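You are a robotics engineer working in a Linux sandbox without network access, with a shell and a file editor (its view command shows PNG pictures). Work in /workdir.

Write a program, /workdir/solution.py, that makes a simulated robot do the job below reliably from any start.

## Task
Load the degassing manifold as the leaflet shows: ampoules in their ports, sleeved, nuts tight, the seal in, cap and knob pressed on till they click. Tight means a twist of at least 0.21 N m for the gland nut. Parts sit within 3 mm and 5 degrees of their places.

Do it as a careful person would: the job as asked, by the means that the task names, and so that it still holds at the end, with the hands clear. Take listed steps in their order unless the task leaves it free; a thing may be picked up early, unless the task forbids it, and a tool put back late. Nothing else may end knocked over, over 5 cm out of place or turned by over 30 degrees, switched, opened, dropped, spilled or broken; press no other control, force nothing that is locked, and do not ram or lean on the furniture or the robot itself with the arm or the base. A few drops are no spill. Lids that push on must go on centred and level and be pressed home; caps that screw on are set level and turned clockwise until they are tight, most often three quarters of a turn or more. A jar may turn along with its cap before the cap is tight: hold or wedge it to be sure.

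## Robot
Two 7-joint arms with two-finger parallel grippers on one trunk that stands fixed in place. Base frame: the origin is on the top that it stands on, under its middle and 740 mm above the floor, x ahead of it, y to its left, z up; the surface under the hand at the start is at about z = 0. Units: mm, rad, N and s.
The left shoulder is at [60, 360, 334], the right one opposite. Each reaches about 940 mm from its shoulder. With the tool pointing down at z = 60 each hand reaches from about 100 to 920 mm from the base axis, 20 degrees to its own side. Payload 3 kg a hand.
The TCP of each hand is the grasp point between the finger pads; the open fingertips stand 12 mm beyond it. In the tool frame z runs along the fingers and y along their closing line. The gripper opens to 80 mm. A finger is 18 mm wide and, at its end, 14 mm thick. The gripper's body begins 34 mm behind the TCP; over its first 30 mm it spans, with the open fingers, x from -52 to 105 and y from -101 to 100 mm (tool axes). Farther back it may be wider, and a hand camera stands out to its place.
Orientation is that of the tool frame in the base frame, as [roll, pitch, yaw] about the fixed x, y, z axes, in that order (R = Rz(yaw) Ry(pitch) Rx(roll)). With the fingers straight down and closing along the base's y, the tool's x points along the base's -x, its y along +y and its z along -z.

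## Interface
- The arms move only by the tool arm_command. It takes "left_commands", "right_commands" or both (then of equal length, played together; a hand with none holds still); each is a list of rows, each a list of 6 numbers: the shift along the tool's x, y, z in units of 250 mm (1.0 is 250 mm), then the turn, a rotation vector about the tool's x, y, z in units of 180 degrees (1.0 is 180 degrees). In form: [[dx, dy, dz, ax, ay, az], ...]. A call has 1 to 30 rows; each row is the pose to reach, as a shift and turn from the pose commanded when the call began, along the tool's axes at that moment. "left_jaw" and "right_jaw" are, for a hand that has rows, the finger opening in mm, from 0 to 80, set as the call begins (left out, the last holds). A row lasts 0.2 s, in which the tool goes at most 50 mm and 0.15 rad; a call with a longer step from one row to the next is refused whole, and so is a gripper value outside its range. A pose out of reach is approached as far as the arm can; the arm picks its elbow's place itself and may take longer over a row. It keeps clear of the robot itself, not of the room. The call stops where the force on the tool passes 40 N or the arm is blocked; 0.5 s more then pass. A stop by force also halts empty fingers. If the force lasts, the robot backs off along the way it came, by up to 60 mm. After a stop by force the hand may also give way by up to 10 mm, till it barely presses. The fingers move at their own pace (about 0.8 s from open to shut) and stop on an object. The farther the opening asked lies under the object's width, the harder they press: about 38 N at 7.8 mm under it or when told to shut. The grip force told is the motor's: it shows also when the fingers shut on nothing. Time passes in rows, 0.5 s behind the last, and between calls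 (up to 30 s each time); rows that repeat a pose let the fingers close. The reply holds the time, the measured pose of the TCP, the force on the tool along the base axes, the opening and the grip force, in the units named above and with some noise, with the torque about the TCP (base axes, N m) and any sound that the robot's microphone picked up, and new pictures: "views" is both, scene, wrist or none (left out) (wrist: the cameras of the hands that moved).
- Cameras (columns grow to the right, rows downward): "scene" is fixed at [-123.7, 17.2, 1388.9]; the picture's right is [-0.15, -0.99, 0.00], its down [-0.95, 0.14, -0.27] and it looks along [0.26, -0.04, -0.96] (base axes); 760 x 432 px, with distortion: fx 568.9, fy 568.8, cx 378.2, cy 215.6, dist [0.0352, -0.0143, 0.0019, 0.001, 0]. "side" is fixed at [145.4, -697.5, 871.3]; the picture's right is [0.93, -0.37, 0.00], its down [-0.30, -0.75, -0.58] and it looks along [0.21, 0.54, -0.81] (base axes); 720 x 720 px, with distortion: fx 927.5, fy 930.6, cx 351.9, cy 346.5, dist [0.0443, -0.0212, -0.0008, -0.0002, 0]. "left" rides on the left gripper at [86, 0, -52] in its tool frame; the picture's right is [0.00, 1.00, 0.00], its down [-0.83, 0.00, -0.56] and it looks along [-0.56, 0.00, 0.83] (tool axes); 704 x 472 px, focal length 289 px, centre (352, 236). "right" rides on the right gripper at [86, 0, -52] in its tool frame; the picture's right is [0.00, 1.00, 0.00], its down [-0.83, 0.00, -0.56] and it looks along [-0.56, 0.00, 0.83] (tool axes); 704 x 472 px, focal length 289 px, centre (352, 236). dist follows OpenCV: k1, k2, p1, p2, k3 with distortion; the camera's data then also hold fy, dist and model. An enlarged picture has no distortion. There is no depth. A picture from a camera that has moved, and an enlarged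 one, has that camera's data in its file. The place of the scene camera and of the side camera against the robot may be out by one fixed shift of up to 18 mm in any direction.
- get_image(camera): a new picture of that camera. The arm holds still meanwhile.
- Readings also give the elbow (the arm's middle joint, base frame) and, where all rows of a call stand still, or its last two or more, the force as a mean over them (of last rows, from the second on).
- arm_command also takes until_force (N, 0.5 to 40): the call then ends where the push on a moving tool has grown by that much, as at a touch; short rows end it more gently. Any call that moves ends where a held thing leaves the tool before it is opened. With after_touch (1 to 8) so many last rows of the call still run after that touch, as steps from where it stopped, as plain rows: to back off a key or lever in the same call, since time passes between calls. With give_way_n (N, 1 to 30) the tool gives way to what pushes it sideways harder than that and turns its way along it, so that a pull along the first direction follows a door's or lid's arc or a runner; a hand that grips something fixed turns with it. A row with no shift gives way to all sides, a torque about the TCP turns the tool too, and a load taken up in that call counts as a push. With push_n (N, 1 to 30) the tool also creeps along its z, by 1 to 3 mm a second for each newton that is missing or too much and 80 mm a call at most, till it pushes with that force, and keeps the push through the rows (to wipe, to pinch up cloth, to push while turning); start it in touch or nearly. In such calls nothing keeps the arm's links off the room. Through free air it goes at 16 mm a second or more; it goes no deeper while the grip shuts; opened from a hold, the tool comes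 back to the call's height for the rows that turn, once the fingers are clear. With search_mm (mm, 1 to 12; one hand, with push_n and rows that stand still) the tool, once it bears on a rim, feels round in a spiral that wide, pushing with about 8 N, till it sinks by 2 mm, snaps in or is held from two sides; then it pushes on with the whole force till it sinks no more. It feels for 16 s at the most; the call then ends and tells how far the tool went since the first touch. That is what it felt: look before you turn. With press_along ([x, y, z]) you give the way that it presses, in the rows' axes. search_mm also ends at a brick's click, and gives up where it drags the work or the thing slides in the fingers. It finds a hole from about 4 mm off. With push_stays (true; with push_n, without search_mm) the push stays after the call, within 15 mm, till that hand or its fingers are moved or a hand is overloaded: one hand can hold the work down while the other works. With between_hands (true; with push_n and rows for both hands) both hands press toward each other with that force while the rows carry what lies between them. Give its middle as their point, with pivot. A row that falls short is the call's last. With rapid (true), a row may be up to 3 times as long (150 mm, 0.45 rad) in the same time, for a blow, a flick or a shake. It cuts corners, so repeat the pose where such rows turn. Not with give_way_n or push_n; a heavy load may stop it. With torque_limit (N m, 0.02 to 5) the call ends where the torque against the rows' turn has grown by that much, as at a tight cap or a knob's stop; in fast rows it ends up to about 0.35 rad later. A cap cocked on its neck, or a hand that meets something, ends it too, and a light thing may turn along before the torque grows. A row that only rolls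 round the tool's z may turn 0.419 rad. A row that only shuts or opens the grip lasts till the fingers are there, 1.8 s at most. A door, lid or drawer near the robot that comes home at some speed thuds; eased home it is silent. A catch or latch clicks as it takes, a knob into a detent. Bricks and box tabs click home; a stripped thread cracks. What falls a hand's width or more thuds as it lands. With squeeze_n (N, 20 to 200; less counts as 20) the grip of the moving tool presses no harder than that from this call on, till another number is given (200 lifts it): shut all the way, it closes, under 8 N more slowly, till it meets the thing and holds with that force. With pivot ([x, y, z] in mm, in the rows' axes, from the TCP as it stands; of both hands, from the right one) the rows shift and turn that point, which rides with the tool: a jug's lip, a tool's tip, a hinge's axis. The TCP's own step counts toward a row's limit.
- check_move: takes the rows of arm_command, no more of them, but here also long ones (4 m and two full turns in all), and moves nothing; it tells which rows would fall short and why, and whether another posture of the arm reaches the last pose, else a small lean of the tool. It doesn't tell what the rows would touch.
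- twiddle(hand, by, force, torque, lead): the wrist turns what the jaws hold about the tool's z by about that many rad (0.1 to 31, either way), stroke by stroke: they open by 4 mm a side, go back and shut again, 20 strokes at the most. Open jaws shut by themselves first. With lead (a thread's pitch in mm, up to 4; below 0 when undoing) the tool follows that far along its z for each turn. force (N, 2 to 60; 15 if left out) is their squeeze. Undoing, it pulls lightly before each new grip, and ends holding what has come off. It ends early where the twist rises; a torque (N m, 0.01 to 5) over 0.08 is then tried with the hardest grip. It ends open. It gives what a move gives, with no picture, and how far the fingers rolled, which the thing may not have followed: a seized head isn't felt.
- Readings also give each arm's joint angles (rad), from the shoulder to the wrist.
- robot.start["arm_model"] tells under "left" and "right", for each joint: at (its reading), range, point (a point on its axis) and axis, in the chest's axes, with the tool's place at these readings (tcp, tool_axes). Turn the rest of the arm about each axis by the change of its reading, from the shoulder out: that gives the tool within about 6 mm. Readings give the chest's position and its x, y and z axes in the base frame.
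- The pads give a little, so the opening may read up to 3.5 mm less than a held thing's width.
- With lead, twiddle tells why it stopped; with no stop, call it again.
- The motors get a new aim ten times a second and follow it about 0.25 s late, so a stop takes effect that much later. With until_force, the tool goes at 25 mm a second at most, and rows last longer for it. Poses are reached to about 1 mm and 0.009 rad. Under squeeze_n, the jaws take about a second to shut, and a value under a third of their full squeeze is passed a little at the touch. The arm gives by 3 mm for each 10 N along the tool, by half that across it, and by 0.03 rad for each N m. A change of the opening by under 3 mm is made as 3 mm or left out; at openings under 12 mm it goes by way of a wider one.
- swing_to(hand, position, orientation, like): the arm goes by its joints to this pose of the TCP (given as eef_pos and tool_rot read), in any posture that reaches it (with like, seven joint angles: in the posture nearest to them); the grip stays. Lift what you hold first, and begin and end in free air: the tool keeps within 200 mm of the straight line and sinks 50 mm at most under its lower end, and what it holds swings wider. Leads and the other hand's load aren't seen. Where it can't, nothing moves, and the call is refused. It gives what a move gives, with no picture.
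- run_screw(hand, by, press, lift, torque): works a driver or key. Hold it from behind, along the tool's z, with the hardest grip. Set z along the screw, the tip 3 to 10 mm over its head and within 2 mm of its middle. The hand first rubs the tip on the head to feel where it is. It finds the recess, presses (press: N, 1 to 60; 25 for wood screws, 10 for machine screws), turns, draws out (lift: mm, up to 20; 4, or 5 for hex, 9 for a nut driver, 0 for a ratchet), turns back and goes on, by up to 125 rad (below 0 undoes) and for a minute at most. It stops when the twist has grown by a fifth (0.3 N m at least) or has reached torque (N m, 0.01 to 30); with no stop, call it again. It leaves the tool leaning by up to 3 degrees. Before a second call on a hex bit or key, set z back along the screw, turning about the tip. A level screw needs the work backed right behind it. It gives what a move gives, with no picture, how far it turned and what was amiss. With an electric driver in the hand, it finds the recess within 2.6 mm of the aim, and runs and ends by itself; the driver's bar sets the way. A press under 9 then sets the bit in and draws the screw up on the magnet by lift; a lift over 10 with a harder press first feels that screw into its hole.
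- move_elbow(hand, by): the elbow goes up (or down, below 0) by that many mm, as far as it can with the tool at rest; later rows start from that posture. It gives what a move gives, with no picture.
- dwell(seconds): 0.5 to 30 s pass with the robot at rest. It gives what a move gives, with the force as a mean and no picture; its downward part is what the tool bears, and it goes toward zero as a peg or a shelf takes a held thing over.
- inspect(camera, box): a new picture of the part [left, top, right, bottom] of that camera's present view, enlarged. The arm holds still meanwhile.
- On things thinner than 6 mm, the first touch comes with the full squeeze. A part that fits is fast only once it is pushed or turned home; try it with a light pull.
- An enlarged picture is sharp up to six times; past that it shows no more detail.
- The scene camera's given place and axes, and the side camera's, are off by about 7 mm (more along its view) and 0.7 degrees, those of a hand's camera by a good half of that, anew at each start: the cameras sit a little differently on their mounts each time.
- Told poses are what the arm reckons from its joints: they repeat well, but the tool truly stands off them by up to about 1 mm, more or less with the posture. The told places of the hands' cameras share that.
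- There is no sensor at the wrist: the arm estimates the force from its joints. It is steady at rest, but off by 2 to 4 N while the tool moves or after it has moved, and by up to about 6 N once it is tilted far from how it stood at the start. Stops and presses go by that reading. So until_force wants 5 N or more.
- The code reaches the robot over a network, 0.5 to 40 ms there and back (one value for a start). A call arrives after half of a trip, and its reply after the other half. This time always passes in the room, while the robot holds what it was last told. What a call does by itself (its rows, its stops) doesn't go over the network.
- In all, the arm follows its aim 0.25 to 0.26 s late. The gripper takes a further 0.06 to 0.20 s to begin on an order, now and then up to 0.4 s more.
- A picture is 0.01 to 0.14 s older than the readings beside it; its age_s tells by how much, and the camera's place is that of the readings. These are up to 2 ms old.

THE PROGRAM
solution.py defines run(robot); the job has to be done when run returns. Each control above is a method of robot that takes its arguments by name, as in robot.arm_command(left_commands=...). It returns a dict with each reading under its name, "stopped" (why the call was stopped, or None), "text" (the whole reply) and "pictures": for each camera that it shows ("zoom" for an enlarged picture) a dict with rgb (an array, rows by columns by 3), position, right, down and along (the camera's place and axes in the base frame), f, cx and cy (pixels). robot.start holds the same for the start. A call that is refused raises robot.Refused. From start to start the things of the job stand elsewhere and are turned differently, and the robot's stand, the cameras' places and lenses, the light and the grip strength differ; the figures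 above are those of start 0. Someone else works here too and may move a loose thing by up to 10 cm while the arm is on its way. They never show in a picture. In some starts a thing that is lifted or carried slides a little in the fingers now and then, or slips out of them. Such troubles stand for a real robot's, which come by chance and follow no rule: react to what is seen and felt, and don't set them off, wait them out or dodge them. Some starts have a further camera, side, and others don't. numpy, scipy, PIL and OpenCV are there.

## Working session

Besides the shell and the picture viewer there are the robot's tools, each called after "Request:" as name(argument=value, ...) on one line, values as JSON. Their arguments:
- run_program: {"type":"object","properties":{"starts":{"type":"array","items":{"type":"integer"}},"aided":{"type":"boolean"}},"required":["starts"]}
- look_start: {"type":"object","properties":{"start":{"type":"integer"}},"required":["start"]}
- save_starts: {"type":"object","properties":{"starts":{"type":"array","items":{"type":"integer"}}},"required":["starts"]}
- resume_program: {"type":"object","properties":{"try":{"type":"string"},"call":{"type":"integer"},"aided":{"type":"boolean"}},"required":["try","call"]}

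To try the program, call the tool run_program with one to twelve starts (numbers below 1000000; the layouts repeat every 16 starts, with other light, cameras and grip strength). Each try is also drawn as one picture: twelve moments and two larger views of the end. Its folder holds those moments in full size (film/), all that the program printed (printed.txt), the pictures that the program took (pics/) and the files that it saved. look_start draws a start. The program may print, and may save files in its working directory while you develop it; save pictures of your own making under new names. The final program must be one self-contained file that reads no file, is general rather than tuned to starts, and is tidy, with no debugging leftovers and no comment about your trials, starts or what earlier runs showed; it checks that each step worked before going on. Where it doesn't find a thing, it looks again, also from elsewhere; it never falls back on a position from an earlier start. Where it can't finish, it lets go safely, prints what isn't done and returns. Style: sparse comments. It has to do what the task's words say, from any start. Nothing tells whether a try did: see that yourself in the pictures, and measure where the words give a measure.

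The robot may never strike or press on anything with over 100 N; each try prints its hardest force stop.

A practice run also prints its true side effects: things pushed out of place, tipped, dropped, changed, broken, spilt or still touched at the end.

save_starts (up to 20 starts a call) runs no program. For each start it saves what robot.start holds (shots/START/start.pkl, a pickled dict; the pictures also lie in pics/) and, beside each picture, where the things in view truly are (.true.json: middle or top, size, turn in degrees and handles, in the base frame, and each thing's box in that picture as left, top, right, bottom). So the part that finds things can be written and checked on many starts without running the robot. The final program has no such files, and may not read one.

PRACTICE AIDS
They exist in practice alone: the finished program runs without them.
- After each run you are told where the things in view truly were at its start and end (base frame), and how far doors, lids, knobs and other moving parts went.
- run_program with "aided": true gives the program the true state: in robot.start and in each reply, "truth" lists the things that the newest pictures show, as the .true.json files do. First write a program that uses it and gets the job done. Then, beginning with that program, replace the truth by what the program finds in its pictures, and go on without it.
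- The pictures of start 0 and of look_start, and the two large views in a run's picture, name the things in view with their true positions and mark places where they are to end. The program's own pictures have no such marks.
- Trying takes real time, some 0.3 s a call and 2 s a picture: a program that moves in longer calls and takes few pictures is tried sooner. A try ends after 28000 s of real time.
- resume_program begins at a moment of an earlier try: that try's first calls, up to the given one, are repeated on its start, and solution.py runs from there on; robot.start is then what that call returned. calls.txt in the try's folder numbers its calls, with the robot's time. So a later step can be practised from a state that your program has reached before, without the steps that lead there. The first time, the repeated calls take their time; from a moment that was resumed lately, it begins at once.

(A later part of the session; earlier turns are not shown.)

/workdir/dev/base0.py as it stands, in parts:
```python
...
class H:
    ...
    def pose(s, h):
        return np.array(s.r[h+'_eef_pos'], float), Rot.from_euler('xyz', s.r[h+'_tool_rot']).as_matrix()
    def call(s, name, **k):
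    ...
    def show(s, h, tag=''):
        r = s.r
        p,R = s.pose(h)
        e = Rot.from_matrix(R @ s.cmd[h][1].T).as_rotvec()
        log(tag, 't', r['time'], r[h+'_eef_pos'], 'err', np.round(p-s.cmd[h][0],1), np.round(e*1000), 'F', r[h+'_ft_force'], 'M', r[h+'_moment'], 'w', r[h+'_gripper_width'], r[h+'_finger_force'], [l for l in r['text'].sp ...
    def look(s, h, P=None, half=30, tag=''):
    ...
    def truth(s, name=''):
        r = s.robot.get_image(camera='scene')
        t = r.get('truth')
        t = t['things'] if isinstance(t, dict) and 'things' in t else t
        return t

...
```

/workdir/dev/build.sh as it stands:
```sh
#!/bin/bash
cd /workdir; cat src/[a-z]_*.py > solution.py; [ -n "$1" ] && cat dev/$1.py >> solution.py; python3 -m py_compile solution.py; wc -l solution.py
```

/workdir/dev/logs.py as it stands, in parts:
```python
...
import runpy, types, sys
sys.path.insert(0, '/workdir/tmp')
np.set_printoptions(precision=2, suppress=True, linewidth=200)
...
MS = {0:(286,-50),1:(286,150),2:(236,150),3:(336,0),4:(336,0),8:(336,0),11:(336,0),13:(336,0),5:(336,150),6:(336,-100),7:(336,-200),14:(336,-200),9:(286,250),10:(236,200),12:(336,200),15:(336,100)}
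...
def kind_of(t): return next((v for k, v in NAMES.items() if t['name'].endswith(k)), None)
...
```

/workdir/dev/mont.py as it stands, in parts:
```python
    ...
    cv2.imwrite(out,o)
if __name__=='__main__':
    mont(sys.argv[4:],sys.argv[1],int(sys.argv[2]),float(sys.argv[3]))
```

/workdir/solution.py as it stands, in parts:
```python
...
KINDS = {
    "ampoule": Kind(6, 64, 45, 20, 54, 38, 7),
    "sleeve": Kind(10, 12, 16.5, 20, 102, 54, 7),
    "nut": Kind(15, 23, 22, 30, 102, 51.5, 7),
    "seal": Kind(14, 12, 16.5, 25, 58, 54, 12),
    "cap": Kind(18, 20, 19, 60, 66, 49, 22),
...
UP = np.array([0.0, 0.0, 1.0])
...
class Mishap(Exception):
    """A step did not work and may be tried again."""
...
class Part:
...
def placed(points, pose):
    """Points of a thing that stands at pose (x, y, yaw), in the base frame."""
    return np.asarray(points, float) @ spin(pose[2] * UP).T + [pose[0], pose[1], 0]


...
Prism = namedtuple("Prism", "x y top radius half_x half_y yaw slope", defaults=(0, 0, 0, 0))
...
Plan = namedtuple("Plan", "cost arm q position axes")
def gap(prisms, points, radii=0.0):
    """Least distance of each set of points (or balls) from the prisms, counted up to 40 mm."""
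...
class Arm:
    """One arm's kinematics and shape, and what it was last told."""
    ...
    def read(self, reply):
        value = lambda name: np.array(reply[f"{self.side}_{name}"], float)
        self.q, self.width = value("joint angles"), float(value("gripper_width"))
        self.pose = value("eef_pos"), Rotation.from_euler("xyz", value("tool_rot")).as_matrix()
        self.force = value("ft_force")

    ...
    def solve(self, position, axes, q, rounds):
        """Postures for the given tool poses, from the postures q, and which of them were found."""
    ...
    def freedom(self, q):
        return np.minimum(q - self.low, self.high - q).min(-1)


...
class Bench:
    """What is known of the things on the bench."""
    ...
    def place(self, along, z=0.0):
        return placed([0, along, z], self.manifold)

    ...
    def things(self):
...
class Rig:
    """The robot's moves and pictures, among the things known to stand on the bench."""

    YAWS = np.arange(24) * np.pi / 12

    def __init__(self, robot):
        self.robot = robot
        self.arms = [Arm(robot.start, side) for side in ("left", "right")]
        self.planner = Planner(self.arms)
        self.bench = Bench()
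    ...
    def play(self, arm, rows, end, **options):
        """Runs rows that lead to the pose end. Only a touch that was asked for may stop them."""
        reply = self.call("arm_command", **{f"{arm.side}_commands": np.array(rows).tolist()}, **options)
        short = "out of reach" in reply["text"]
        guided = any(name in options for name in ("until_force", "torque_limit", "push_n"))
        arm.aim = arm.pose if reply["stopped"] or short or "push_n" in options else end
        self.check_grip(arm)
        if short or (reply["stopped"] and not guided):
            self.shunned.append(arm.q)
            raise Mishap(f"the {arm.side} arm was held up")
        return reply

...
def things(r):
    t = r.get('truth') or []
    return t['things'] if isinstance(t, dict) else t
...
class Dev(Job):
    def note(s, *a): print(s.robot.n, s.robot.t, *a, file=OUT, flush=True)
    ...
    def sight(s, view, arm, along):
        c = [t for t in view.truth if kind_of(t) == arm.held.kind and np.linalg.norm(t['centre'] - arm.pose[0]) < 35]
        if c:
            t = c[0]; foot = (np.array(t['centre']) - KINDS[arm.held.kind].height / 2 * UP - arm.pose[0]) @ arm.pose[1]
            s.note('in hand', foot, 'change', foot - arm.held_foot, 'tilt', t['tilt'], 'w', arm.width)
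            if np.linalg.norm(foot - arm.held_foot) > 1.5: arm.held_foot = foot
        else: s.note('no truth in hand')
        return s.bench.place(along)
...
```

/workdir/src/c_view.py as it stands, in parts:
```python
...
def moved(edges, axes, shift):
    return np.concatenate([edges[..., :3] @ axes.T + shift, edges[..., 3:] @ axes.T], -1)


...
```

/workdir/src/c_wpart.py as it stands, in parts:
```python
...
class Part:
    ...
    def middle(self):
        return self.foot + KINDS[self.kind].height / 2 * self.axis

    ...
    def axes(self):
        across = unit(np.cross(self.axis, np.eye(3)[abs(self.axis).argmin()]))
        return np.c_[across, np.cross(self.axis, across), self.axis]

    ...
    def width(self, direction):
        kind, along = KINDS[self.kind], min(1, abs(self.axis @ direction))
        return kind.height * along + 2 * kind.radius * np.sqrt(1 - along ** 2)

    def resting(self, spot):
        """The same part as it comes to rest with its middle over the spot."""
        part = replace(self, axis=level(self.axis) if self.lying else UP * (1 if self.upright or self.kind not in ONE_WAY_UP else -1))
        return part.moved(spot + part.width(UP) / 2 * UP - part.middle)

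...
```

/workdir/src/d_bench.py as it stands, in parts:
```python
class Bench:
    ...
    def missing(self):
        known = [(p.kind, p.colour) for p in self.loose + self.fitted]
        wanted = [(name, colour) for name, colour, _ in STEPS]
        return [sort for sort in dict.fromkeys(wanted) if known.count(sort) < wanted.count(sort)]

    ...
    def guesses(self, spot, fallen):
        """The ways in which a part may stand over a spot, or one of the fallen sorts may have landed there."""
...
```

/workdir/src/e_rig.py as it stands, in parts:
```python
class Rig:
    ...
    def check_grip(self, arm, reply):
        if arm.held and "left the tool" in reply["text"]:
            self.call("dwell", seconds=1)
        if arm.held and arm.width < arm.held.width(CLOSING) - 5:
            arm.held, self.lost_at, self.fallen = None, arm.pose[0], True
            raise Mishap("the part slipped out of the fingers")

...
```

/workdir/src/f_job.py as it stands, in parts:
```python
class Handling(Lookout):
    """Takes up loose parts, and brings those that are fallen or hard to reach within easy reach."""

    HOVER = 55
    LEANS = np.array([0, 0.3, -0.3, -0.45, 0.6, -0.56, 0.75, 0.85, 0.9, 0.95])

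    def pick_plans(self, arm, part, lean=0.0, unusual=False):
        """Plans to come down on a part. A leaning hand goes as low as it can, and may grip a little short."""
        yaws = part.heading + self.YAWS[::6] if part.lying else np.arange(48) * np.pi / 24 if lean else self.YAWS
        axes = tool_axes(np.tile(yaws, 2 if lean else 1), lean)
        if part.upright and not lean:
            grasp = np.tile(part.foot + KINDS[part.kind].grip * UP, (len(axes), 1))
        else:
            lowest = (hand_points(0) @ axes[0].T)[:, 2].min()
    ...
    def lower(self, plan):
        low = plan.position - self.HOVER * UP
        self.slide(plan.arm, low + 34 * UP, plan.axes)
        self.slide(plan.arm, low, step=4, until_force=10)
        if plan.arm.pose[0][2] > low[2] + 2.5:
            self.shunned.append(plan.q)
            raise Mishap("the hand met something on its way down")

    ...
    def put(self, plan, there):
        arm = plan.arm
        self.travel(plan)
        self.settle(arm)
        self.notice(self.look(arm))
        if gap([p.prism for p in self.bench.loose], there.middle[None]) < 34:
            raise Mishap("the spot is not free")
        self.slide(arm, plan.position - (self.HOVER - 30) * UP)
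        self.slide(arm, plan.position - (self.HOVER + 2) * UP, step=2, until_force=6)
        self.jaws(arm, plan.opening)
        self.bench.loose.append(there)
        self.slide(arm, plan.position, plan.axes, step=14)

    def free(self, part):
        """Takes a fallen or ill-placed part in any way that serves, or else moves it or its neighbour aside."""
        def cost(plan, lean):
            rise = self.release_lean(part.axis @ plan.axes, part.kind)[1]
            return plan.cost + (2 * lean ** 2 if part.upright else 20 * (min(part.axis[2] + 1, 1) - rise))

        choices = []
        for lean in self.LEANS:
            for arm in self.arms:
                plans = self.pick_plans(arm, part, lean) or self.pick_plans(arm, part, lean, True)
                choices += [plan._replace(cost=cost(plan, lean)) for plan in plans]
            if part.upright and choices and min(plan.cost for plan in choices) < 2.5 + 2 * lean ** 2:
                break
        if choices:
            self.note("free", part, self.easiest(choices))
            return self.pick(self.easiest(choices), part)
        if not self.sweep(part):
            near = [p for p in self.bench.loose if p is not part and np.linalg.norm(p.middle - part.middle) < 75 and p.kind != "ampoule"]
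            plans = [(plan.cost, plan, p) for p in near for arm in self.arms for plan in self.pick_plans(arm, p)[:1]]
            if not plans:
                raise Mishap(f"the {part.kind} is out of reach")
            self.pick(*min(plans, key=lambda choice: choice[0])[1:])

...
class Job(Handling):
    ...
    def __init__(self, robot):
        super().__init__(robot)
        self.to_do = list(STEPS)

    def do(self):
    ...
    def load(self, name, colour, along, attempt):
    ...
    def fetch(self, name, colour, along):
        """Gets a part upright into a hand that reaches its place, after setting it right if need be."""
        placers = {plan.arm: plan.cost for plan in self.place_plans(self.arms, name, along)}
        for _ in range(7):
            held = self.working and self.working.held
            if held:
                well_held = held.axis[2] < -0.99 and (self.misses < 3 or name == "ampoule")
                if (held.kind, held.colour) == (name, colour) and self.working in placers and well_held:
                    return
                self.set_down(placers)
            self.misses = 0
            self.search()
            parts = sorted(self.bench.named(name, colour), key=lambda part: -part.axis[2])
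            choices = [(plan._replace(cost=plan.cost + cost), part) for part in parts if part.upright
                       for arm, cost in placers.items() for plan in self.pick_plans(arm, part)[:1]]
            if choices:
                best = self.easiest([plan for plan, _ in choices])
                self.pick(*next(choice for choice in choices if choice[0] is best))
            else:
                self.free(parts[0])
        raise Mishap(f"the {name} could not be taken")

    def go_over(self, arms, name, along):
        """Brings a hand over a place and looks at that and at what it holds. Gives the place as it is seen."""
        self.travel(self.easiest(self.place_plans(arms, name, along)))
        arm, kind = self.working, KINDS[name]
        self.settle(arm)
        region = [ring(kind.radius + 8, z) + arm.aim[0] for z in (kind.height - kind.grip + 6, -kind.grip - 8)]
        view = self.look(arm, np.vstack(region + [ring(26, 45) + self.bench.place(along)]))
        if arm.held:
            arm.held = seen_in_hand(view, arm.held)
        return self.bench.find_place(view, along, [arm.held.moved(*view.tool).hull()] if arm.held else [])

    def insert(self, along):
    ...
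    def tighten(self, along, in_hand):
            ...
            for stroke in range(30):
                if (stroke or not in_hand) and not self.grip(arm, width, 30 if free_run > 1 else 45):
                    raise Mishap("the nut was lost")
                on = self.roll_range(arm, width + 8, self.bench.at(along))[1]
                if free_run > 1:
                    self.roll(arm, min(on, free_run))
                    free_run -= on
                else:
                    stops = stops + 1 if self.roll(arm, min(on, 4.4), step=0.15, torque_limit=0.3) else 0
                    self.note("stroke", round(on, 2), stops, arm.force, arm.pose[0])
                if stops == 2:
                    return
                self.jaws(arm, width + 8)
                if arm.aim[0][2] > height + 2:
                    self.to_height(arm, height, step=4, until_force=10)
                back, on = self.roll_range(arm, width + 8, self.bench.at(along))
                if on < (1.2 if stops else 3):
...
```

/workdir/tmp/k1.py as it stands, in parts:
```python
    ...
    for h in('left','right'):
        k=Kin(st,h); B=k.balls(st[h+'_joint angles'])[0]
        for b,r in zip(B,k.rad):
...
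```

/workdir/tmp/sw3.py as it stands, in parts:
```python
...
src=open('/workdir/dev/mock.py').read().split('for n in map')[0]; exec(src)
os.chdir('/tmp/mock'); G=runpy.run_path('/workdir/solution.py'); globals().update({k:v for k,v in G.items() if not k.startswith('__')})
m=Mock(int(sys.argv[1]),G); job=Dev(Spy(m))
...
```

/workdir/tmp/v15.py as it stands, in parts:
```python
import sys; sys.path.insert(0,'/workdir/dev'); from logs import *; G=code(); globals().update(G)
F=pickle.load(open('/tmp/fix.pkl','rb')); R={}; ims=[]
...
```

```bash
cd /workdir; python3 - <<'E'
import sys; sys.path.insert(0,'/workdir/tmp'); from ed import *
sub('src/f_job.py','''    LEANS = np.array([0, 0.3, -0.3, -0.45, 0.6, -0.56, 0.75, 0.85, 0.9, 0.95])
''','''    LEANS, UTMOST_LEANS = np.array([0, 0.3, -0.3, -0.45, 0.6, 0.75, 0.85, 0.9]), (-0.56, 0.95)

    def __init__(self, robot):
        super().__init__(robot)
        self.taken_from = None
''')
sub('src/f_job.py','''            return plan.cost + (2 * lean ** 2 if part.upright else 20 * (min(part.axis[2] + 1, 1) - rise))''',
'''            return plan.cost + (lean in self.UTMOST_LEANS) + (2 * lean ** 2 if part.upright else -20 * rise)''')
sub('src/f_job.py','for lean in self.LEANS:','for lean in (*self.LEANS, *self.UTMOST_LEANS):')
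sub('src/f_job.py','''held.axis[2] < -0.99 and (self.misses < 3 or name == "ampoule")''','''held.axis[2] < -0.99 and self.misses < 4''')
sub('src/f_job.py','''        self.to_do = list(STEPS)
''','''        self.to_do, self.misses = list(STEPS), 0
''')
sub('src/f_job.py','''step=2, until_force=6)
''','''step=2, until_force=6)
        if plan.position[2] - arm.pose[0][2] < self.HOVER - 18:
            raise Mishap("the part met something on its way down")
''')
E
cat > dev/log.py <<'E'

import pickle, time, traceback, sys
OUT = open('out.txt', 'w'); LOG = []
np.set_printoptions(precision=2, suppress=True, linewidth=200)
class Spy:
    def __init__(s, robot): s.r = robot; s.start = robot.start; s.Refused = robot.Refused; s.n = 0; s.t = 0; s.last = None
    def __getattr__(s, name):
        def f(**k):
            s.n += 1
            try: r = getattr(s.r, name)(**k)
            except s.Refused as e:
                print(s.n, 'REFUSED', name, {a: np.round(b, 2) for a, b in k.items() if a in ('position', 'like')}, e, file=OUT, flush=True); raise
            s.t = r.get('time', s.t); s.last = r
            extra = [l for l in r['text'].split('\n') if l and not l.startswith(('left_', 'right_', 'left joints', 'right joints', 'chest', 'time'))]
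            extra = [l[:70] for l in extra if 'by as much as was asked' not in l and 'by the amount asked' not in l]
            if name not in ('get_image', 'inspect') and extra: print(s.n, s.t, name, extra, file=OUT, flush=True)
            return r
        return f
Part.__repr__ = lambda p: f'<{p.colour} {p.kind} {np.round(p.foot, 1)} {np.round(p.axis, 2)}>'
Arm.__repr__ = lambda a: a.side
Plan.__repr__ = lambda p: f'<{p.arm} cost {p.cost:.1f} at {np.round(p.position)} z {p.axes[:, 2]} y {p.axes[:, 1]} open {p.opening}>'
Rig.note = lambda s, *a: print(s.robot.n, s.robot.t, *a, file=OUT, flush=True)
def hook(cls, name, before=None, after=None):
    old = getattr(cls, name)
    def new(s, *a, **k):
        if before: before(s, *a, **k)
        r = old(s, *a, **k)
        if after: after(s, r, *a, **k)
        return r
    new.__name__ = name; setattr(cls, name, new)
def logged(s, r, arm, points=None):
    pic = dict(list(s.robot.last['pictures'].values())[0]); pic['rgb'] = cv2.imencode('.png', np.asarray(pic['rgb']))[1]; b = s.bench
    t = lambda p: p and (p.kind, p.colour, p.foot, p.axis)
    LOG.append(dict(n=s.robot.n, by=sys._getframe(2).f_code.co_name, pic=pic, side=arm.side, pose=arm.pose, q=arm.q, width=arm.width, truth=s.robot.last.get('truth'), cast=arm.cast, mount=arm.mount,
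                    held=t(arm.held), step=s.to_do[:1], fix=(b.manifold, b.rack, b.leaflet), loose=[t(p) for p in b.loose], fitted=[t(p) for p in b.fitted]))
hook(Rig, 'look', after=logged)
hook(Job, 'load', lambda s, *a: s.note('== load', *a, 'cpu', round(time.process_time(), 1)))
hook(Rig, 'swing', after=lambda s, r, arm, q: s.note('  swing', r, arm.side, np.round(arm.aim[0]), q))
hook(Lookout, 'survey', after=lambda s, r: s.note('survey', s.bench.manifold, s.bench.rack, s.bench.leaflet, [a.mount for a in s.arms], *s.bench.loose, 'missing', s.bench.missing(), sep='\n') if 0 else s.note('survey', s.bench.manifold, s.bench.rack, s.bench.leaflet, [a.mount for a in s.arms], s.bench.loose, 'missing', s.bench.missing()))
hook(Lookout, 'gaze', lambda s, *a: s.note('gaze', *a, s.bench.missing()))
hook(Lookout, 'confirm_fallen', lambda s: s.note('  fallen', [p for p in s.bench.loose if not p.upright], 'missing', s.bench.missing()))
hook(Handling, 'approach', after=lambda s, r, plan, part: s.note('approach', part, r[1], r[0]))
hook(Handling, 'put', after=lambda s, r, plan, there: s.note('put', there, plan))
hook(Handling, 'pick', after=lambda s, r, plan, part: s.note('picked', plan.arm.held, plan.arm.width))
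plain_run = run
def run(robot):
    try: plain_run(Spy(robot)); print('END', file=OUT, flush=True)
    except Exception as e:
        print('FAILED', traceback.format_exc(), file=OUT, flush=True); print('FAILED', repr(e))
    pickle.dump(LOG, open('log.pkl', 'wb'))
E
cat > dev/mock.py <<'E'
"""Kinematic mock with perfect sight. usage: mock.py mode starts...; mode: n plain, t random troubles"""
import sys,os,pickle,copy,time,numpy as np,types
sys.path.insert(0,'/workdir/tmp'); sys.path.insert(0,'/workdir/dev'); from truth import truth
from logs import kind_of,MS
from scipy.spatial.transform import Rotation as Rot
class Refused(Exception): pass
def make(n,mode):
    G={}; exec(compile(open('/workdir/solution.py').read(),'solution.py','exec'),G); g=types.SimpleNamespace(**G); UP=g.UP; rng=np.random.default_rng(n); TT=truth(n%16)
    P=[g.Part(kind_of(t),g.KINDS[kind_of(t)].colour or t['name'].split()[0],np.r_[t['centre'][:2],0.],UP) for t in TT if kind_of(t)]
    M=np.r_[MS[n%16],0.]; L=next(t for t in TT if 'leaflet' in t['name']); yaw=np.radians(L['yaw']+90)
    world=g.Bench(); world.manifold,world.rack,world.leaflet=M,M+[120,0,0],np.r_[g.placed([-96,0,0],[*L['centre'][:2],yaw])[:2],yaw]; world.loose=P
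    def drop(p,around,spread,keep):
        for _ in range(500):
            a=rng.uniform(0,6.28); spot=around*[1,1,0]+rng.uniform(.3,1)*spread*np.array([np.cos(a),np.sin(a),0])
            if g.gap(world.things()+[g.Prism(0,0,99,50),g.Prism(-16,360,99,0,84,98),g.Prism(-16,-360,99,0,84,98)],spot[None]+3*UP)>g.KINDS[p.kind].radius+keep and spot[0]>60: break
        return p.resting(spot)
    class Mock:
        def __init__(s):
            s.Refused=Refused; s.start=pickle.load(open(f'/workdir/shots/{n%16}/start.pkl','rb'))
            s.arms={h:g.Arm(s.start,h) for h in('left','right')}; s.t=0; s.held={}; s.events=[]
        def reply(s,stopped=None,text=''):
            r=dict(stopped=stopped,text=text,time=round(s.t,1))
            for h,a in s.arms.items():
                r[h+'_eef_pos']=a.pose[0].tolist(); r[h+'_tool_rot']=Rot.from_matrix(a.pose[1]).as_euler('xyz').tolist(); r[h+'_joint angles']=a.q.tolist()
                r[h+'_gripper_width']=a.width; r[h+'_ft_force']=[0,0,0]
            return r
        def dwell(s,seconds): return s.reply()
        def swing_to(s,hand,position,orientation,like):
            a=s.arms[hand]; s.t+=1+1.3*abs(a.q-like).max(); old=a.pose[0]; a.q=np.array(like); a.pose=np.array(position),Rot.from_euler('xyz',orientation).as_matrix()
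            if mode=='t' and hand in s.held and s.held[hand].kind!='ampoule' and rng.random()<.08:
                p=s.held.pop(hand); a.width=0; b=rng.uniform(0,6.28); k=rng.random()
                p=g.replace(p,axis=UP if k<.2 or p.kind=='seal' else -UP if k<.45 else np.array([np.cos(b),np.sin(b),0]))
                world.loose.append(drop(p,(old+position)/2,80,3)); s.events.append(('drop',world.loose[-1])); return s.reply('left the tool','left the tool')
            near=[p for p in world.loose if p.kind!='ampoule' and np.linalg.norm(p.middle-position)<80]
            if mode=='t' and near and hand not in s.held and rng.random()<.1:
                world.loose.remove(near[0]); world.loose.append(drop(near[0],near[0].middle,100,10)); s.events.append(('move',world.loose[-1]))
            return s.reply()
        def arm_command(s,**k):
            h='left' if 'left_commands' in k else 'right'; a=s.arms[h]; rows=np.array(k[h+'_commands']); assert len(rows)<=30
            d=np.diff(np.vstack([np.zeros(6),rows]),axis=0); assert np.linalg.norm(d[:,:3],axis=1).max()*250<=50.01,'step'
            assert np.linalg.norm(d[:,3:],axis=1).max()*np.pi<=(0.419 if not abs(d[:,:5]).any() else 0.15),'turn'
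            p,R=a.pose; s.t+=0.5+0.2*len(rows)
            if h+'_jaw' in k:
                old=a.width; a.width=k[h+'_jaw']; assert 0<=a.width<=80
                if h in s.held:
                    t=s.held.pop(h).moved(p,R); (world.fitted if t.middle[2]>40 else world.loose).append(t if t.middle[2]>40 else t.resting(t.middle*[1,1,0]))
                if a.width==0:
                    for t in world.loose+world.fitted:
                        m=(t.middle-p)@R
                        if (abs(m)<[11,old/2,19]).all() and (t in world.loose or t.kind=='nut'):
                            (world.loose if t in world.loose else world.fitted).remove(t); t=t.moved(-p).moved(0,R.T); s.held[h]=t.moved(-t.middle*[0,1,0]); a.width=t.width(np.array([0,1,0])); break
            for r in rows:
                pose=p+R@r[:3]*250,R@Rot.from_rotvec(r[3:]*np.pi).as_matrix()
                q,ok=a.solve(pose[0][None],pose[1][None],a.q[None],8)
                if not ok[0] or a.freedom(q[0])<0: return s.reply(None,'out of reach')
                if a.width==80 and pose[0][2]<40 and abs(pose[0][2]-a.pose[0][2])<.1:
                    world.loose=[t.moved(pose[0]-a.pose[0]) if np.linalg.norm(t.middle[:2]-a.pose[0][:2])<32 else t for t in world.loose]
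                a.q=q[0]; a.pose=pose
            if 'torque_limit' in k: return s.reply('torque')
            return s.reply(None,'snap' if k.get('until_force',0) in(22,32) else '')
        def get_image(s,camera): return dict(pictures={camera:dict(s.start['pictures'][camera],rgb=np.full((4,4,3),90,np.uint8)+np.arange(4,dtype=np.uint8)[:,None]*np.arange(4,dtype=np.uint8)[:,None,None])},text='',stopped=None)
        def inspect(s,camera,box): r=s.get_image(camera); r['pictures']={'zoom':r['pictures'][camera]}; return r
    B=g.Bench
    def ff(b,v): b.manifold,b.rack,b.leaflet=world.manifold,world.rack,world.leaflet; return True
    def sees(v,p): return np.linalg.norm((p.middle-v.position)[:2])<max(v.position[2],130)*(1.5 if v.position[2]>380 else .9)
    def fp(b,v,hiding,thorough=False):
        known=[p for p in b.loose if sees(v,p)]; b.loose=[p for p in b.loose if p not in known]
        for p in world.loose:
            if sees(v,p) and (p.upright or thorough or any(np.linalg.norm(p.middle-k.middle)<10 for k in known)) and all(np.linalg.norm(p.middle-k.middle)>12 for k in b.loose): b.loose.append(g.replace(p))
    def rec(b,v,guesses,span):
        for p in world.loose:
            if np.linalg.norm(p.middle-guesses[0].middle)<span+8 and p.kind in [x.kind for x in guesses]:
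                b.loose=[k for k in b.loose if np.linalg.norm(k.middle-p.middle)>17]+[g.replace(p)]; return b.loose[-1]
    B.find_fixtures=ff; B.refine_fixtures=lambda *a:None; B.fit_mount=lambda *a:np.zeros(6); B.find_parts=fp; B.recognise=rec; B.find_place=lambda b,v,along,h:b.place(along)
    G['seen_in_hand']=lambda v,h:h; G['match']=lambda v,p,*a:(p[0],1)
    return G,Mock(),world
if __name__=='__main__':
  for n in map(int,sys.argv[2:]):
    os.makedirs(f'/tmp/mock/{n}',exist_ok=True); os.chdir(f'/tmp/mock/{n}')
    G,m,w=make(n,sys.argv[1]); t=time.time(); G['run'](m)
    o=open('out.txt').read(); print(n,len(w.fitted)==15,'sim',round(m.t),'cpu',round(time.time()-t),'mishaps',o.count('MISHAP'),'gazes',o.count('gaze'),'free',o.count(' free '),'sweep',o.count(' sweep '),'events',len(m.events),flush=True)
E
bash dev/build.sh log; python3 dev/mock.py n 0; tail -5 /tmp/mock/0/out.txt | cut -c1-200
```

```text
1593 solution.py
0 True sim 675 cpu 18 mishaps 0 gazes 0 free 4 sweep 0 events 0
576 669.3 arm_command ['snap']
576 669.3 thumb -12.0 [0. 0. 0.] True
580 672.2 verify 1
581 674.8   swing True left [370. 330. 550.] [ 0.1  -0.72  0.    2.16 -0.    1.7   0.1 ]
END
```

```bash
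cd /workdir; cp solution.py /tmp/sol_mock.py; sed -i "s#open('/workdir/solution.py')#open(os.environ.get('SOL','/workdir/solution.py'))#" dev/mock.py; export SOL=/tmp/sol_mock.py OMP_NUM_THREADS=1 OPENBLAS_NUM_THREADS=1; (python3 dev/mock.py t $(seq 100 123) > /tmp/m0.txt 2>&1 &); (python3 dev/mock.py t $(seq 124 147) > /tmp/m1.txt 2>&1 &)
```

```text
(no output)
```

Request:
run_program(starts=[32,33,34,35,37,38])

```text
start 32: the program ran to its end; ended at 715 s after 509 calls; force stops 0; side effects: none; picture: runs/020_start32/film.png
truly, at the start (base frame, mm): green banded ampoule middle [406.0, -71.0, 32.0], turned -90.0 degrees; seal sleeve middle [399.0, 142.0, 6.0], turned 104.0 degrees; red banded ampoule middle [406.0, 13.0, 32.0], turned -90.0 degrees; seal sleeve middle [222.0, 292.0, 6.0], turned -76.0 degrees; yellow banded ampoule middle [406.0, -113.0, 32.0], turned -90.0 degrees; seal sleeve middle [135.0, 35.0, 6.0], turned 139.0 degrees; blue banded ampoule middle [406.0, -29.0, 32.0], turned -90.0 degrees; seal sleeve middle [189.0, 58.0, 6.0], turned -50.0 degrees; port seal middle [415.0, 210.0, 6.0], turned 34.0 degrees; gland nut middle [428.0, -276.0, 12.0], turned -55.0 degrees; gland nut middle [392.0, -481.0, 12.0], turned 8.0 degrees; gland nut middle [217.0, -303.0, 12.0], turned -93.0 degrees; gland nut middle [396.0, -214.0, 12.0], turned -5.0 degrees; port cap middle [536.0, 238.0, 10.0], turned -112.0 degrees; vent knob middle [187.0, -143.0, 9.0], turned 158.0 degrees; manifold leaflet middle [570.0, -43.0, 133.0], turned -91.0 degrees
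truly, at the end (base frame, mm): green banded ampoule middle [286.0, 44.0, 70.0], turned -45.0 degrees; seal sleeve middle [286.0, 44.0, 60.0], turned 134.0 degrees; red banded ampoule middle [285.0, -19.0, 70.0], turned -60.0 degrees; seal sleeve middle [286.0, -81.0, 60.0], turned -153.0 degrees; yellow banded ampoule middle [285.0, -80.0, 70.0], turned -120.0 degrees; seal sleeve middle [286.0, -143.0, 60.0], turned 154.0 degrees; blue banded ampoule middle [286.0, -143.0, 70.0], turned -120.0 degrees; seal sleeve middle [285.0, -19.0, 60.0], turned -50.0 degrees; port seal middle [286.0, 106.0, 60.0], turned 34.0 degrees; gland nut middle [286.0, -19.0, 58.0], turned -38.0 degrees; gland nut middle [286.0, -143.0, 58.0], turned 14.0 degrees; gland nut middle [286.0, -81.0, 58.0], turned -16.0 degrees; gland nut middle [286.0, 43.0, 58.0], turned 26.0 degrees; port cap middle [286.0, 105.0, 59.0], turned -22.0 degrees; vent knob middle [286.0, -205.0, 63.0], turned 159.0 degrees

start 33: the program ran to its end; ended at 807 s after 586 calls; force stops 0; side effects: none; picture: runs/020_start33/film.png
truly, at the start (base frame, mm): green banded ampoule middle [406.0, 129.0, 32.0], turned -90.0 degrees; seal sleeve middle [445.0, 337.0, 6.0], turned 94.0 degrees; red banded ampoule middle [406.0, 213.0, 32.0], turned -90.0 degrees; seal sleeve middle [191.0, 179.0, 6.0], turned 37.0 degrees; yellow banded ampoule middle [406.0, 87.0, 32.0], turned -90.0 degrees; seal sleeve middle [257.0, 406.0, 6.0], turned 113.0 degrees; blue banded ampoule middle [406.0, 171.0, 32.0], turned -90.0 degrees; seal sleeve middle [386.0, 421.0, 6.0], turned -60.0 degrees; port seal middle [384.0, 495.0, 6.0], turned -179.0 degrees; gland nut middle [326.0, -238.0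, 12.0], turned -34.0 degrees; gland nut middle [101.0, 159.0, 12.0], turned -157.0 degrees; gland nut middle [204.0, -115.0, 12.0], turned -146.0 degrees; gland nut middle [446.0, 72.0, 12.0], turned -6.0 degrees; port cap middle [218.0, 523.0, 10.0], turned -4.0 degrees; vent knob middle [292.0, -117.0, 9.0], turned -93.0 degrees; manifold leaflet middle [580.0, 150.0, 133.0], turned -90.0 degrees
truly, at the end (base frame, mm): green banded ampoule middle [286.0, 243.0, 70.0], turned -60.0 degrees; seal sleeve middle [286.0, 120.0, 60.0], turned 154.0 degrees; red banded ampoule middle [286.0, 182.0, 70.0], turned -60.0 degrees; seal sleeve middle [286.0, 182.0, 60.0], turned -6.0 degrees; yellow banded ampoule middle [286.0, 120.0, 70.0], turned -59.0 degrees; seal sleeve middle [285.0, 243.0, 60.0], turned 68.0 degrees; blue banded ampoule middle [286.0, 57.0, 70.0], turned -60.0 degrees; seal sleeve middle [286.0, 57.0, 60.0], turned -142.0 degrees; port seal middle [286.0, 306.0, 60.0], turned 158.0 degrees; gland nut middle [286.0, 57.0, 58.0], turned -97.0 degrees; gland nut middle [286.0, 243.0, 58.0], turned 143.0 degrees; gland nut middle [286.0, 119.0, 58.0], turned -129.0 degrees; gland nut middle [286.0, 181.0, 58.0], turned 27.0 degrees; port cap middle [286.0, 305.0, 59.0], turned 42.0 degrees; vent knob middle [286.0, -5.0, 63.0], turned -93.0 degrees

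start 34: the program ran to its end; ended at 992 s after 642 calls; force stops 0; side effects: none; picture: runs/020_start34/film.png
truly, at the start (base frame, mm): green banded ampoule middle [356.0, 129.0, 32.0], turned -90.0 degrees; seal sleeve middle [361.0, 470.0, 6.0], turned 78.0 degrees; red banded ampoule middle [356.0, 213.0, 32.0], turned -90.0 degrees; seal sleeve middle [135.0, 233.0, 6.0], turned 130.0 degrees; yellow banded ampoule middle [356.0, 87.0, 32.0], turned -90.0 degrees; blue banded ampoule middle [356.0, 171.0, 32.0], turned -90.0 degrees; seal sleeve middle [57.0, 231.0, 6.0], turned 71.0 degrees; port seal middle [152.0, 437.0, 6.0], turned 121.0 degrees; gland nut middle [450.0, -29.0, 12.0], turned -126.0 degrees; gland nut middle [80.0, 35.0, 12.0], turned 97.0 degrees; gland nut middle [372.0, -188.0, 12.0], turned -119.0 degrees; gland nut middle [199.0, -109.0, 12.0], turned -2.0 degrees; port cap middle [230.0, 418.0, 10.0], turned -135.0 degrees; vent knob middle [59.0, 98.0, 9.0], turned 68.0 degrees; ring binder middle [491.0, 750.0, 159.0], turned -90.0 degrees; manifold leaflet middle [493.0, 247.0, 133.0], turned -91.0 degrees
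truly, at the end (base frame, mm): green banded ampoule middle [236.0, 243.0, 70.0], turned -74.0 degrees; seal sleeve middle [236.0, 120.0, 60.0], turned -57.0 degrees; red banded ampoule middle [236.0, 182.0, 70.0], turned -60.0 degrees; seal sleeve middle [236.0, 181.0, 60.0], turned 16.0 degrees; yellow banded ampoule middle [236.0, 120.0, 70.0], turned -60.0 degrees; blue banded ampoule middle [237.0, 57.0, 70.0], turned -60.0 degrees; seal sleeve middle [237.0, 57.0, 60.0], turned 168.0 degrees; port seal middle [236.0, 306.0, 60.0], turned 63.0 degrees; gland nut middle [236.0, 119.0, 58.0], turned 95.0 degrees; gland nut middle [236.0, 243.0, 58.0], turned 105.0 degrees; gland nut middle [236.0, 181.0, 58.0], turned -124.0 degrees; gland nut middle [236.0, 57.0, 58.0], turned 19.0 degrees; port cap middle [236.0, 305.0, 59.0], turned -105.0 degrees; vent knob middle [236.0, -5.0, 63.0], turned -48.0 degrees

start 35: the program ran to its end; ended at 699 s after 511 calls; force stops 1, the hardest at 40 N; side effects: none; picture: runs/020_start35/film.png
truly, at the start (base frame, mm): green banded ampoule middle [456.0, -21.0, 32.0], turned -90.0 degrees; seal sleeve middle [253.0, 252.0, 6.0], turned 124.0 degrees; red banded ampoule middle [456.0, 63.0, 32.0], turned -90.0 degrees; seal sleeve middle [523.0, 264.0, 6.0], turned -138.0 degrees; yellow banded ampoule middle [456.0, -63.0, 32.0], turned -90.0 degrees; seal sleeve middle [171.0, -35.0, 6.0], turned 100.0 degrees; blue banded ampoule middle [456.0, 21.0, 32.0], turned -90.0 degrees; seal sleeve middle [234.0, 387.0, 6.0], turned 77.0 degrees; port seal middle [344.0, 289.0, 6.0], turned -172.0 degrees; gland nut middle [191.0, -155.0, 12.0], turned -37.0 degrees; gland nut middle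 [429.0, -193.0, 12.0], turned 25.0 degrees; gland nut middle [246.0, -322.0, 12.0], turned -71.0 degrees; gland nut middle [455.0, -253.0, 12.0], turned -22.0 degrees; port cap middle [494.0, -110.0, 10.0], turned 153.0 degrees; vent knob middle [348.0, -332.0, 9.0], turned -160.0 degrees; manifold leaflet middle [630.0, 0.0, 133.0], turned -90.0 degrees
truly, at the end (base frame, mm): green banded ampoule middle [336.0, 93.0, 70.0], turned -91.0 degrees; seal sleeve middle [336.0, 32.0, 60.0], turned 124.0 degrees; red banded ampoule middle [336.0, 32.0, 70.0], turned -105.0 degrees; seal sleeve middle [336.0, -30.0, 60.0], turned -108.0 degrees; yellow banded ampoule middle [336.0, -30.0, 70.0], turned -90.0 degrees; seal sleeve middle [336.0, -92.0, 60.0], turned 115.0 degrees; blue banded ampoule middle [336.0, -93.0, 70.0], turned -120.0 degrees; seal sleeve middle [336.0, 93.0, 60.0], turned 151.0 degrees; port seal middle [336.0, 155.0, 60.0], turned -172.0 degrees; gland nut middle [336.0, 93.0, 58.0], turned -23.0 degrees; gland nut middle [336.0, 31.0, 58.0], turned 71.0 degrees; gland nut middle [336.0, -93.0, 58.0], turned 65.0 degrees; gland nut middle [336.0, -31.0, 58.0], turned -22.0 degrees; port cap middle [336.0, 155.0, 59.0], turned -147.0 degrees; vent knob middle [336.0, -155.0, 63.0], turned -139.0 degrees

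start 37: the program ran to its end; ended at 676 s after 496 calls; force stops 0; side effects: none; picture: runs/020_start37/film.png
truly, at the start (base frame, mm): green banded ampoule middle [456.0, 129.0, 32.0], turned -90.0 degrees; seal sleeve middle [168.0, 158.0, 6.0], turned 159.0 degrees; red banded ampoule middle [456.0, 213.0, 32.0], turned -90.0 degrees; seal sleeve middle [429.0, 483.0, 6.0], turned 5.0 degrees; yellow banded ampoule middle [456.0, 87.0, 32.0], turned -90.0 degrees; seal sleeve middle [238.0, 261.0, 6.0], turned 138.0 degrees; blue banded ampoule middle [456.0, 171.0, 32.0], turned -90.0 degrees; seal sleeve middle [483.0, 321.0, 6.0], turned 20.0 degrees; port seal middle [216.0, 481.0, 6.0], turned -79.0 degrees; gland nut middle [466.0, -8.0, 12.0], turned 133.0 degrees; gland nut middle [310.0, -139.0, 12.0], turned -97.0 degrees; gland nut middle [410.0, -173.0, 12.0], turned 136.0 degrees; gland nut middle [208.0, -150.0, 12.0], turned 176.0 degrees; port cap middle [431.0, 372.0, 10.0], turned 78.0 degrees; vent knob middle [501.0, -100.0, 9.0], turned 72.0 degrees; manifold leaflet middle [630.0, 150.0, 133.0], turned -90.0 degrees
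truly, at the end (base frame, mm): green banded ampoule middle [336.0, 242.0, 70.0], turned -90.0 degrees; red banded ampoule middle [336.0, 181.0, 70.0], turned -101.0 degrees; seal sleeve middle [337.0, 56.0, 60.0], turned -55.0 degrees; yellow banded ampoule middle [336.0, 118.0, 70.0], turned -90.0 degrees; seal sleeve middle [336.0, 181.0, 60.0], turned 125.0 degrees; blue banded ampoule middle [337.0, 57.0, 70.0], turned -105.0 degrees; seal sleeve middle [336.0, 118.0, 60.0], turned -11.0 degrees; port seal middle [337.0, 305.0, 60.0], turned 109.0 degrees; gland nut middle [336.0, 242.0, 58.0], turned -160.0 degrees; gland nut middle [336.0, 118.0, 58.0], turned -122.0 degrees; gland nut middle [336.0, 180.0, 58.0], turned 178.0 degrees; gland nut middle [336.0, 56.0, 58.0], turned -168.0 degrees; port cap middle [336.0, 304.0, 59.0], turned 11.0 degrees; vent knob middle [336.0, -6.0, 63.0], turned 116.0 degrees

start 38: the program ran to its end; ended at 630 s after 470 calls; force stops 0; side effects: none; picture: runs/020_start38/film.png
truly, at the start (base frame, mm): green banded ampoule middle [456.0, -121.0, 32.0], turned -90.0 degrees; seal sleeve middle [490.0, -86.0, 6.0], turned 106.0 degrees; red banded ampoule middle [456.0, -37.0, 32.0], turned -90.0 degrees; seal sleeve middle [270.0, 261.0, 6.0], turned -17.0 degrees; yellow banded ampoule middle [456.0, -163.0, 32.0], turned -90.0 degrees; seal sleeve middle [495.0, -7.0, 6.0], turned 60.0 degrees; blue banded ampoule middle [456.0, -79.0, 32.0], turned -90.0 degrees; seal sleeve middle [195.0, -53.0, 6.0], turned 100.0 degrees; port seal middle [468.0, 73.0, 6.0], turned -46.0 degrees; gland nut middle [241.0, -114.0, 12.0], turned 65.0 degrees; gland nut middle [482.0, -324.0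, 12.0], turned -4.0 degrees; gland nut middle [421.0, -200.0, 12.0], turned -90.0 degrees; gland nut middle [181.0, -231.0, 12.0], turned -79.0 degrees; port cap middle [463.0, 293.0, 10.0], turned 83.0 degrees; vent knob middle [219.0, -419.0, 9.0], turned 125.0 degrees; manifold leaflet middle [630.0, -112.0, 133.0], turned -90.0 degrees
truly, at the end (base frame, mm): green banded ampoule middle [336.0, -7.0, 70.0], turned -75.0 degrees; seal sleeve middle [336.0, -131.0, 60.0], turned 61.0 degrees; red banded ampoule middle [336.0, -70.0, 70.0], turned -90.0 degrees; seal sleeve middle [336.0, -192.0, 60.0], turned -77.0 degrees; yellow banded ampoule middle [336.0, -131.0, 70.0], turned -75.0 degrees; seal sleeve middle [336.0, -70.0, 60.0], turned 15.0 degrees; blue banded ampoule middle [336.0, -193.0, 70.0], turned -90.0 degrees; seal sleeve middle [336.0, -7.0, 60.0], turned 99.0 degrees; port seal middle [336.0, 55.0, 60.0], turned -61.0 degrees; gland nut middle [336.0, -69.0, 58.0], turned 38.0 degrees; gland nut middle [336.0, -7.0, 58.0], turned 46.0 degrees; gland nut middle [336.0, -131.0, 58.0], turned -72.0 degrees; gland nut middle [336.0, -193.0, 58.0], turned -91.0 degrees; port cap middle [336.0, 55.0, 59.0], turned 82.0 degrees; vent knob middle [336.0, -255.0, 63.0], turned -87.0 degrees
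```

```bash
cd /workdir; cat > tmp/sum.sh <<'E'
#!/bin/bash
for d in runs/$1_start*; do echo "== $d $(tail -1 $d/out.txt | cut -c1-100) loads=$(grep -c '== load.* 0 cpu' $d/out.txt) $(grep '== load' $d/out.txt | tail -1 | grep -o 'cpu.*')"; grep -E "MISHAP|thumb|blocked|force|left the| sweep |rack|thud|heard" $d/out.txt | grep -v "snap" | cut -c1-${2:-150}; cat $d/printed.txt | head -3; done
E
bash tmp/sum.sh 020 | grep -v "stopped in row" ; cat /tmp/m0.txt /tmp/m1.txt | cut -c1-220
```

```text
== runs/020_start32 END loads=15 cpu 30.4
== runs/020_start33 END loads=15 cpu 44.3
403 554.8 MISHAP load 0 the part slipped out of the fingers
412 565.0 MISHAP load 1 the nut has been moved
500 697.2 MISHAP load 0 the seal was not in the fingers
504 699.9 MISHAP load 1 the seal has been moved
== runs/020_start34 END loads=15 cpu 86.2
59 85.4 MISHAP clear_corners 0 the knob has been moved
75 110.7 MISHAP clear_corners 1 the right arm cannot get there
75 110.7 MISHAP clear_corners 2 the right arm cannot get there
75 110.7 MISHAP clear_corners 3 the right arm cannot get there
75 110.7 MISHAP clear_corners 4 the right arm cannot get there
== runs/020_start35 END loads=15 cpu 28.1
43 54.1 swing_to ['stopped (left hand): the held thing left the tool; the commanded pose ']
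44 55.6 MISHAP clear_corners 0 the part slipped out of the fingers
313 413.8 MISHAP load 0 the left arm was held up
506 692.5 thumb 0.0 [-5.6 10.1 28.3] True
== runs/020_start37 END loads=15 cpu 28.9
== runs/020_start38 END loads=15 cpu 26.8
37 47.1 MISHAP clear_corners 0 the knob has been moved
465 622.9 thumb -0.09999999999999432 [-5.8 11.1 22.2] True
100 True sim 684 cpu 23 mishaps 2 gazes 14 free 4 sweep 0 events 2
101 True sim 865 cpu 47 mishaps 5 gazes 6 free 8 sweep 4 events 4
102 True sim 736 cpu 24 mishaps 4 gazes 2 free 3 sweep 0 events 3
103 True sim 841 cpu 68 mishaps 6 gazes 7 free 12 sweep 0 events 6
104 True sim 792 cpu 28 mishaps 5 gazes 7 free 5 sweep 0 events 4
105 True sim 912 cpu 59 mishaps 7 gazes 10 free 14 sweep 0 events 6
Not done: white sleeve, white sleeve, white sleeve, brass nut, brass nut, brass nut, brass nut, brown seal, blue cap, orange knob (the sleeve is out of reach)
106 False sim 213 cpu 70 mishaps 20 gazes 4 free 5 sweep 0 events 4
Not done: white sleeve, white sleeve, brass nut, brass nut, brass nut, brass nut, brown seal, blue cap, orange knob (the sleeve is out of reach)
107 False sim 208 cpu 20 mishaps 14 gazes 5 free 0 sweep 1 events 2
108 True sim 735 cpu 36 mishaps 6 gazes 4 free 6 sweep 0 events 6
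109 True sim 744 cpu 35 mishaps 5 gazes 8 free 6 sweep 0 events 5
110 True sim 747 cpu 34 mishaps 3 gazes 3 free 6 sweep 0 events 3
111 True sim 640 cpu 19 mishaps 1 gazes 1 free 2 sweep 0 events 1
Not done: white sleeve, white sleeve, brass nut, brass nut, brass nut, brass nut, brown seal, blue cap, orange knob (the sleeve is out of reach)
112 False sim 226 cpu 31 mishaps 20 gazes 6 free 2 sweep 0 events 2
113 True sim 820 cpu 44 mishaps 7 gazes 5 free 11 sweep 0 events 7
Not done: green ampoule, red ampoule, yellow ampoule, blue ampoule, white sleeve, white sleeve, white sleeve, white sleeve, brass nut, brass nut, brass nut, brass nut, brown seal, blue cap, orange knob (it cannot find th
114 False sim 1370 cpu 77 mishaps 8 gazes 304 free 0 sweep 0 events 0
Not done: brass nut, brass nut, brown seal, blue cap, orange knob (the nut is out of reach)
115 False sim 455 cpu 29 mishaps 15 gazes 10 free 3 sweep 0 events 3
116 True sim 1121 cpu 72 mishaps 11 gazes 16 free 28 sweep 0 events 9
117 True sim 706 cpu 27 mishaps 6 gazes 5 free 4 sweep 0 events 6
118 True sim 840 cpu 38 mishaps 10 gazes 14 free 10 sweep 0 events 10
119 True sim 915 cpu 45 mishaps 7 gazes 9 free 13 sweep 0 events 7
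120 True sim 761 cpu 32 mishaps 4 gazes 6 free 8 sweep 0 events 4
Not done: white sleeve, brass nut, brass nut, brass nut, brass nut, brown seal, blue cap, orange knob (the sleeve is out of reach)
121 False sim 341 cpu 34 mishaps 16 gazes 3 free 8 sweep 0 events 3
Not done: white sleeve, white sleeve, brass nut, brass nut, brass nut, brass nut, brown seal, blue cap, orange knob (the sleeve is out of reach)
122 False sim 269 cpu 59 mishaps 20 gazes 0 free 5 sweep 0 events 1
123 True sim 645 cpu 17 mishaps 5 gazes 6 free 2 sweep 0 events 5
124 True sim 1310 cpu 83 mishaps 12 gazes 22 free 35 sweep 0 events 11
125 True sim 740 cpu 46 mishaps 9 gazes 11 free 8 sweep 0 events 9
126 True sim 713 cpu 45 mishaps 3 gazes 1 free 7 sweep 0 events 3
127 True sim 635 cpu 25 mishaps 3 gazes 1 free 3 sweep 0 events 3
Not done: white sleeve, white sleeve, brass nut, brass nut, brass nut, brass nut, brown seal, blue cap, orange knob (the sleeve is out of reach)
128 False sim 323 cpu 36 mishaps 16 gazes 12 free 4 sweep 0 events 5
129 True sim 928 cpu 64 mishaps 6 gazes 13 free 14 sweep 0 events 6
Not done: green ampoule, red ampoule, yellow ampoule, blue ampoule, white sleeve, white sleeve, white sleeve, white sleeve, brass nut, brass nut, brass nut, brass nut, brown seal, blue cap, orange knob (it cannot find th
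130 False sim 1359 cpu 74 mishaps 8 gazes 304 free 0 sweep 0 events 0
131 True sim 656 cpu 21 mishaps 4 gazes 3 free 3 sweep 0 events 4
132 True sim 677 cpu 24 mishaps 2 gazes 3 free 4 sweep 0 events 2
133 True sim 633 cpu 24 mishaps 2 gazes 0 free 3 sweep 0 events 2
Not done: white sleeve, brass nut, brass nut, brass nut, brass nut, brown seal, blue cap, orange knob (the sleeve is out of reach)
134 False sim 226 cpu 26 mishaps 12 gazes 2 free 4 sweep 0 events 4
135 True sim 869 cpu 49 mishaps 3 gazes 6 free 13 sweep 0 events 3
136 True sim 743 cpu 29 mishaps 5 gazes 8 free 6 sweep 0 events 5
Not done: white sleeve, white sleeve, brass nut, brass nut, brass nut, brass nut, brown seal, blue cap, orange knob (the sleeve is out of reach)
137 False sim 467 cpu 40 mishaps 17 gazes 14 free 10 sweep 0 events 6
Not done: white sleeve, white sleeve, brass nut, brass nut, brass nut, brass nut, brown seal, blue cap, orange knob (the sleeve is out of reach)
138 False sim 267 cpu 60 mishaps 20 gazes 0 free 4 sweep 0 events 0
139 True sim 607 cpu 15 mishaps 5 gazes 3 free 0 sweep 0 events 5
140 True sim 958 cpu 52 mishaps 12 gazes 19 free 15 sweep 0 events 12
141 True sim 779 cpu 32 mishaps 5 gazes 14 free 7 sweep 0 events 5
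142 True sim 820 cpu 45 mishaps 5 gazes 3 free 9 sweep 2 events 5
143 True sim 1090 cpu 64 mishaps 9 gazes 11 free 28 sweep 0 events 7
144 True sim 815 cpu 29 mishaps 5 gazes 6 free 10 sweep 0 events 5
145 True sim 854 cpu 40 mishaps 5 gazes 7 free 11 sweep 0 events 5
Not done: green ampoule, red ampoule, yellow ampoule, blue ampoule, white sleeve, white sleeve, white sleeve, white sleeve, brass nut, brass nut, brass nut, brass nut, brown seal, blue cap, orange knob (it cannot find th
146 False sim 1361 cpu 64 mishaps 8 gazes 304 free 0 sweep 0 events 0
147 True sim 678 cpu 20 mishaps 7 gazes 3 free 3 sweep 0 events 7
```

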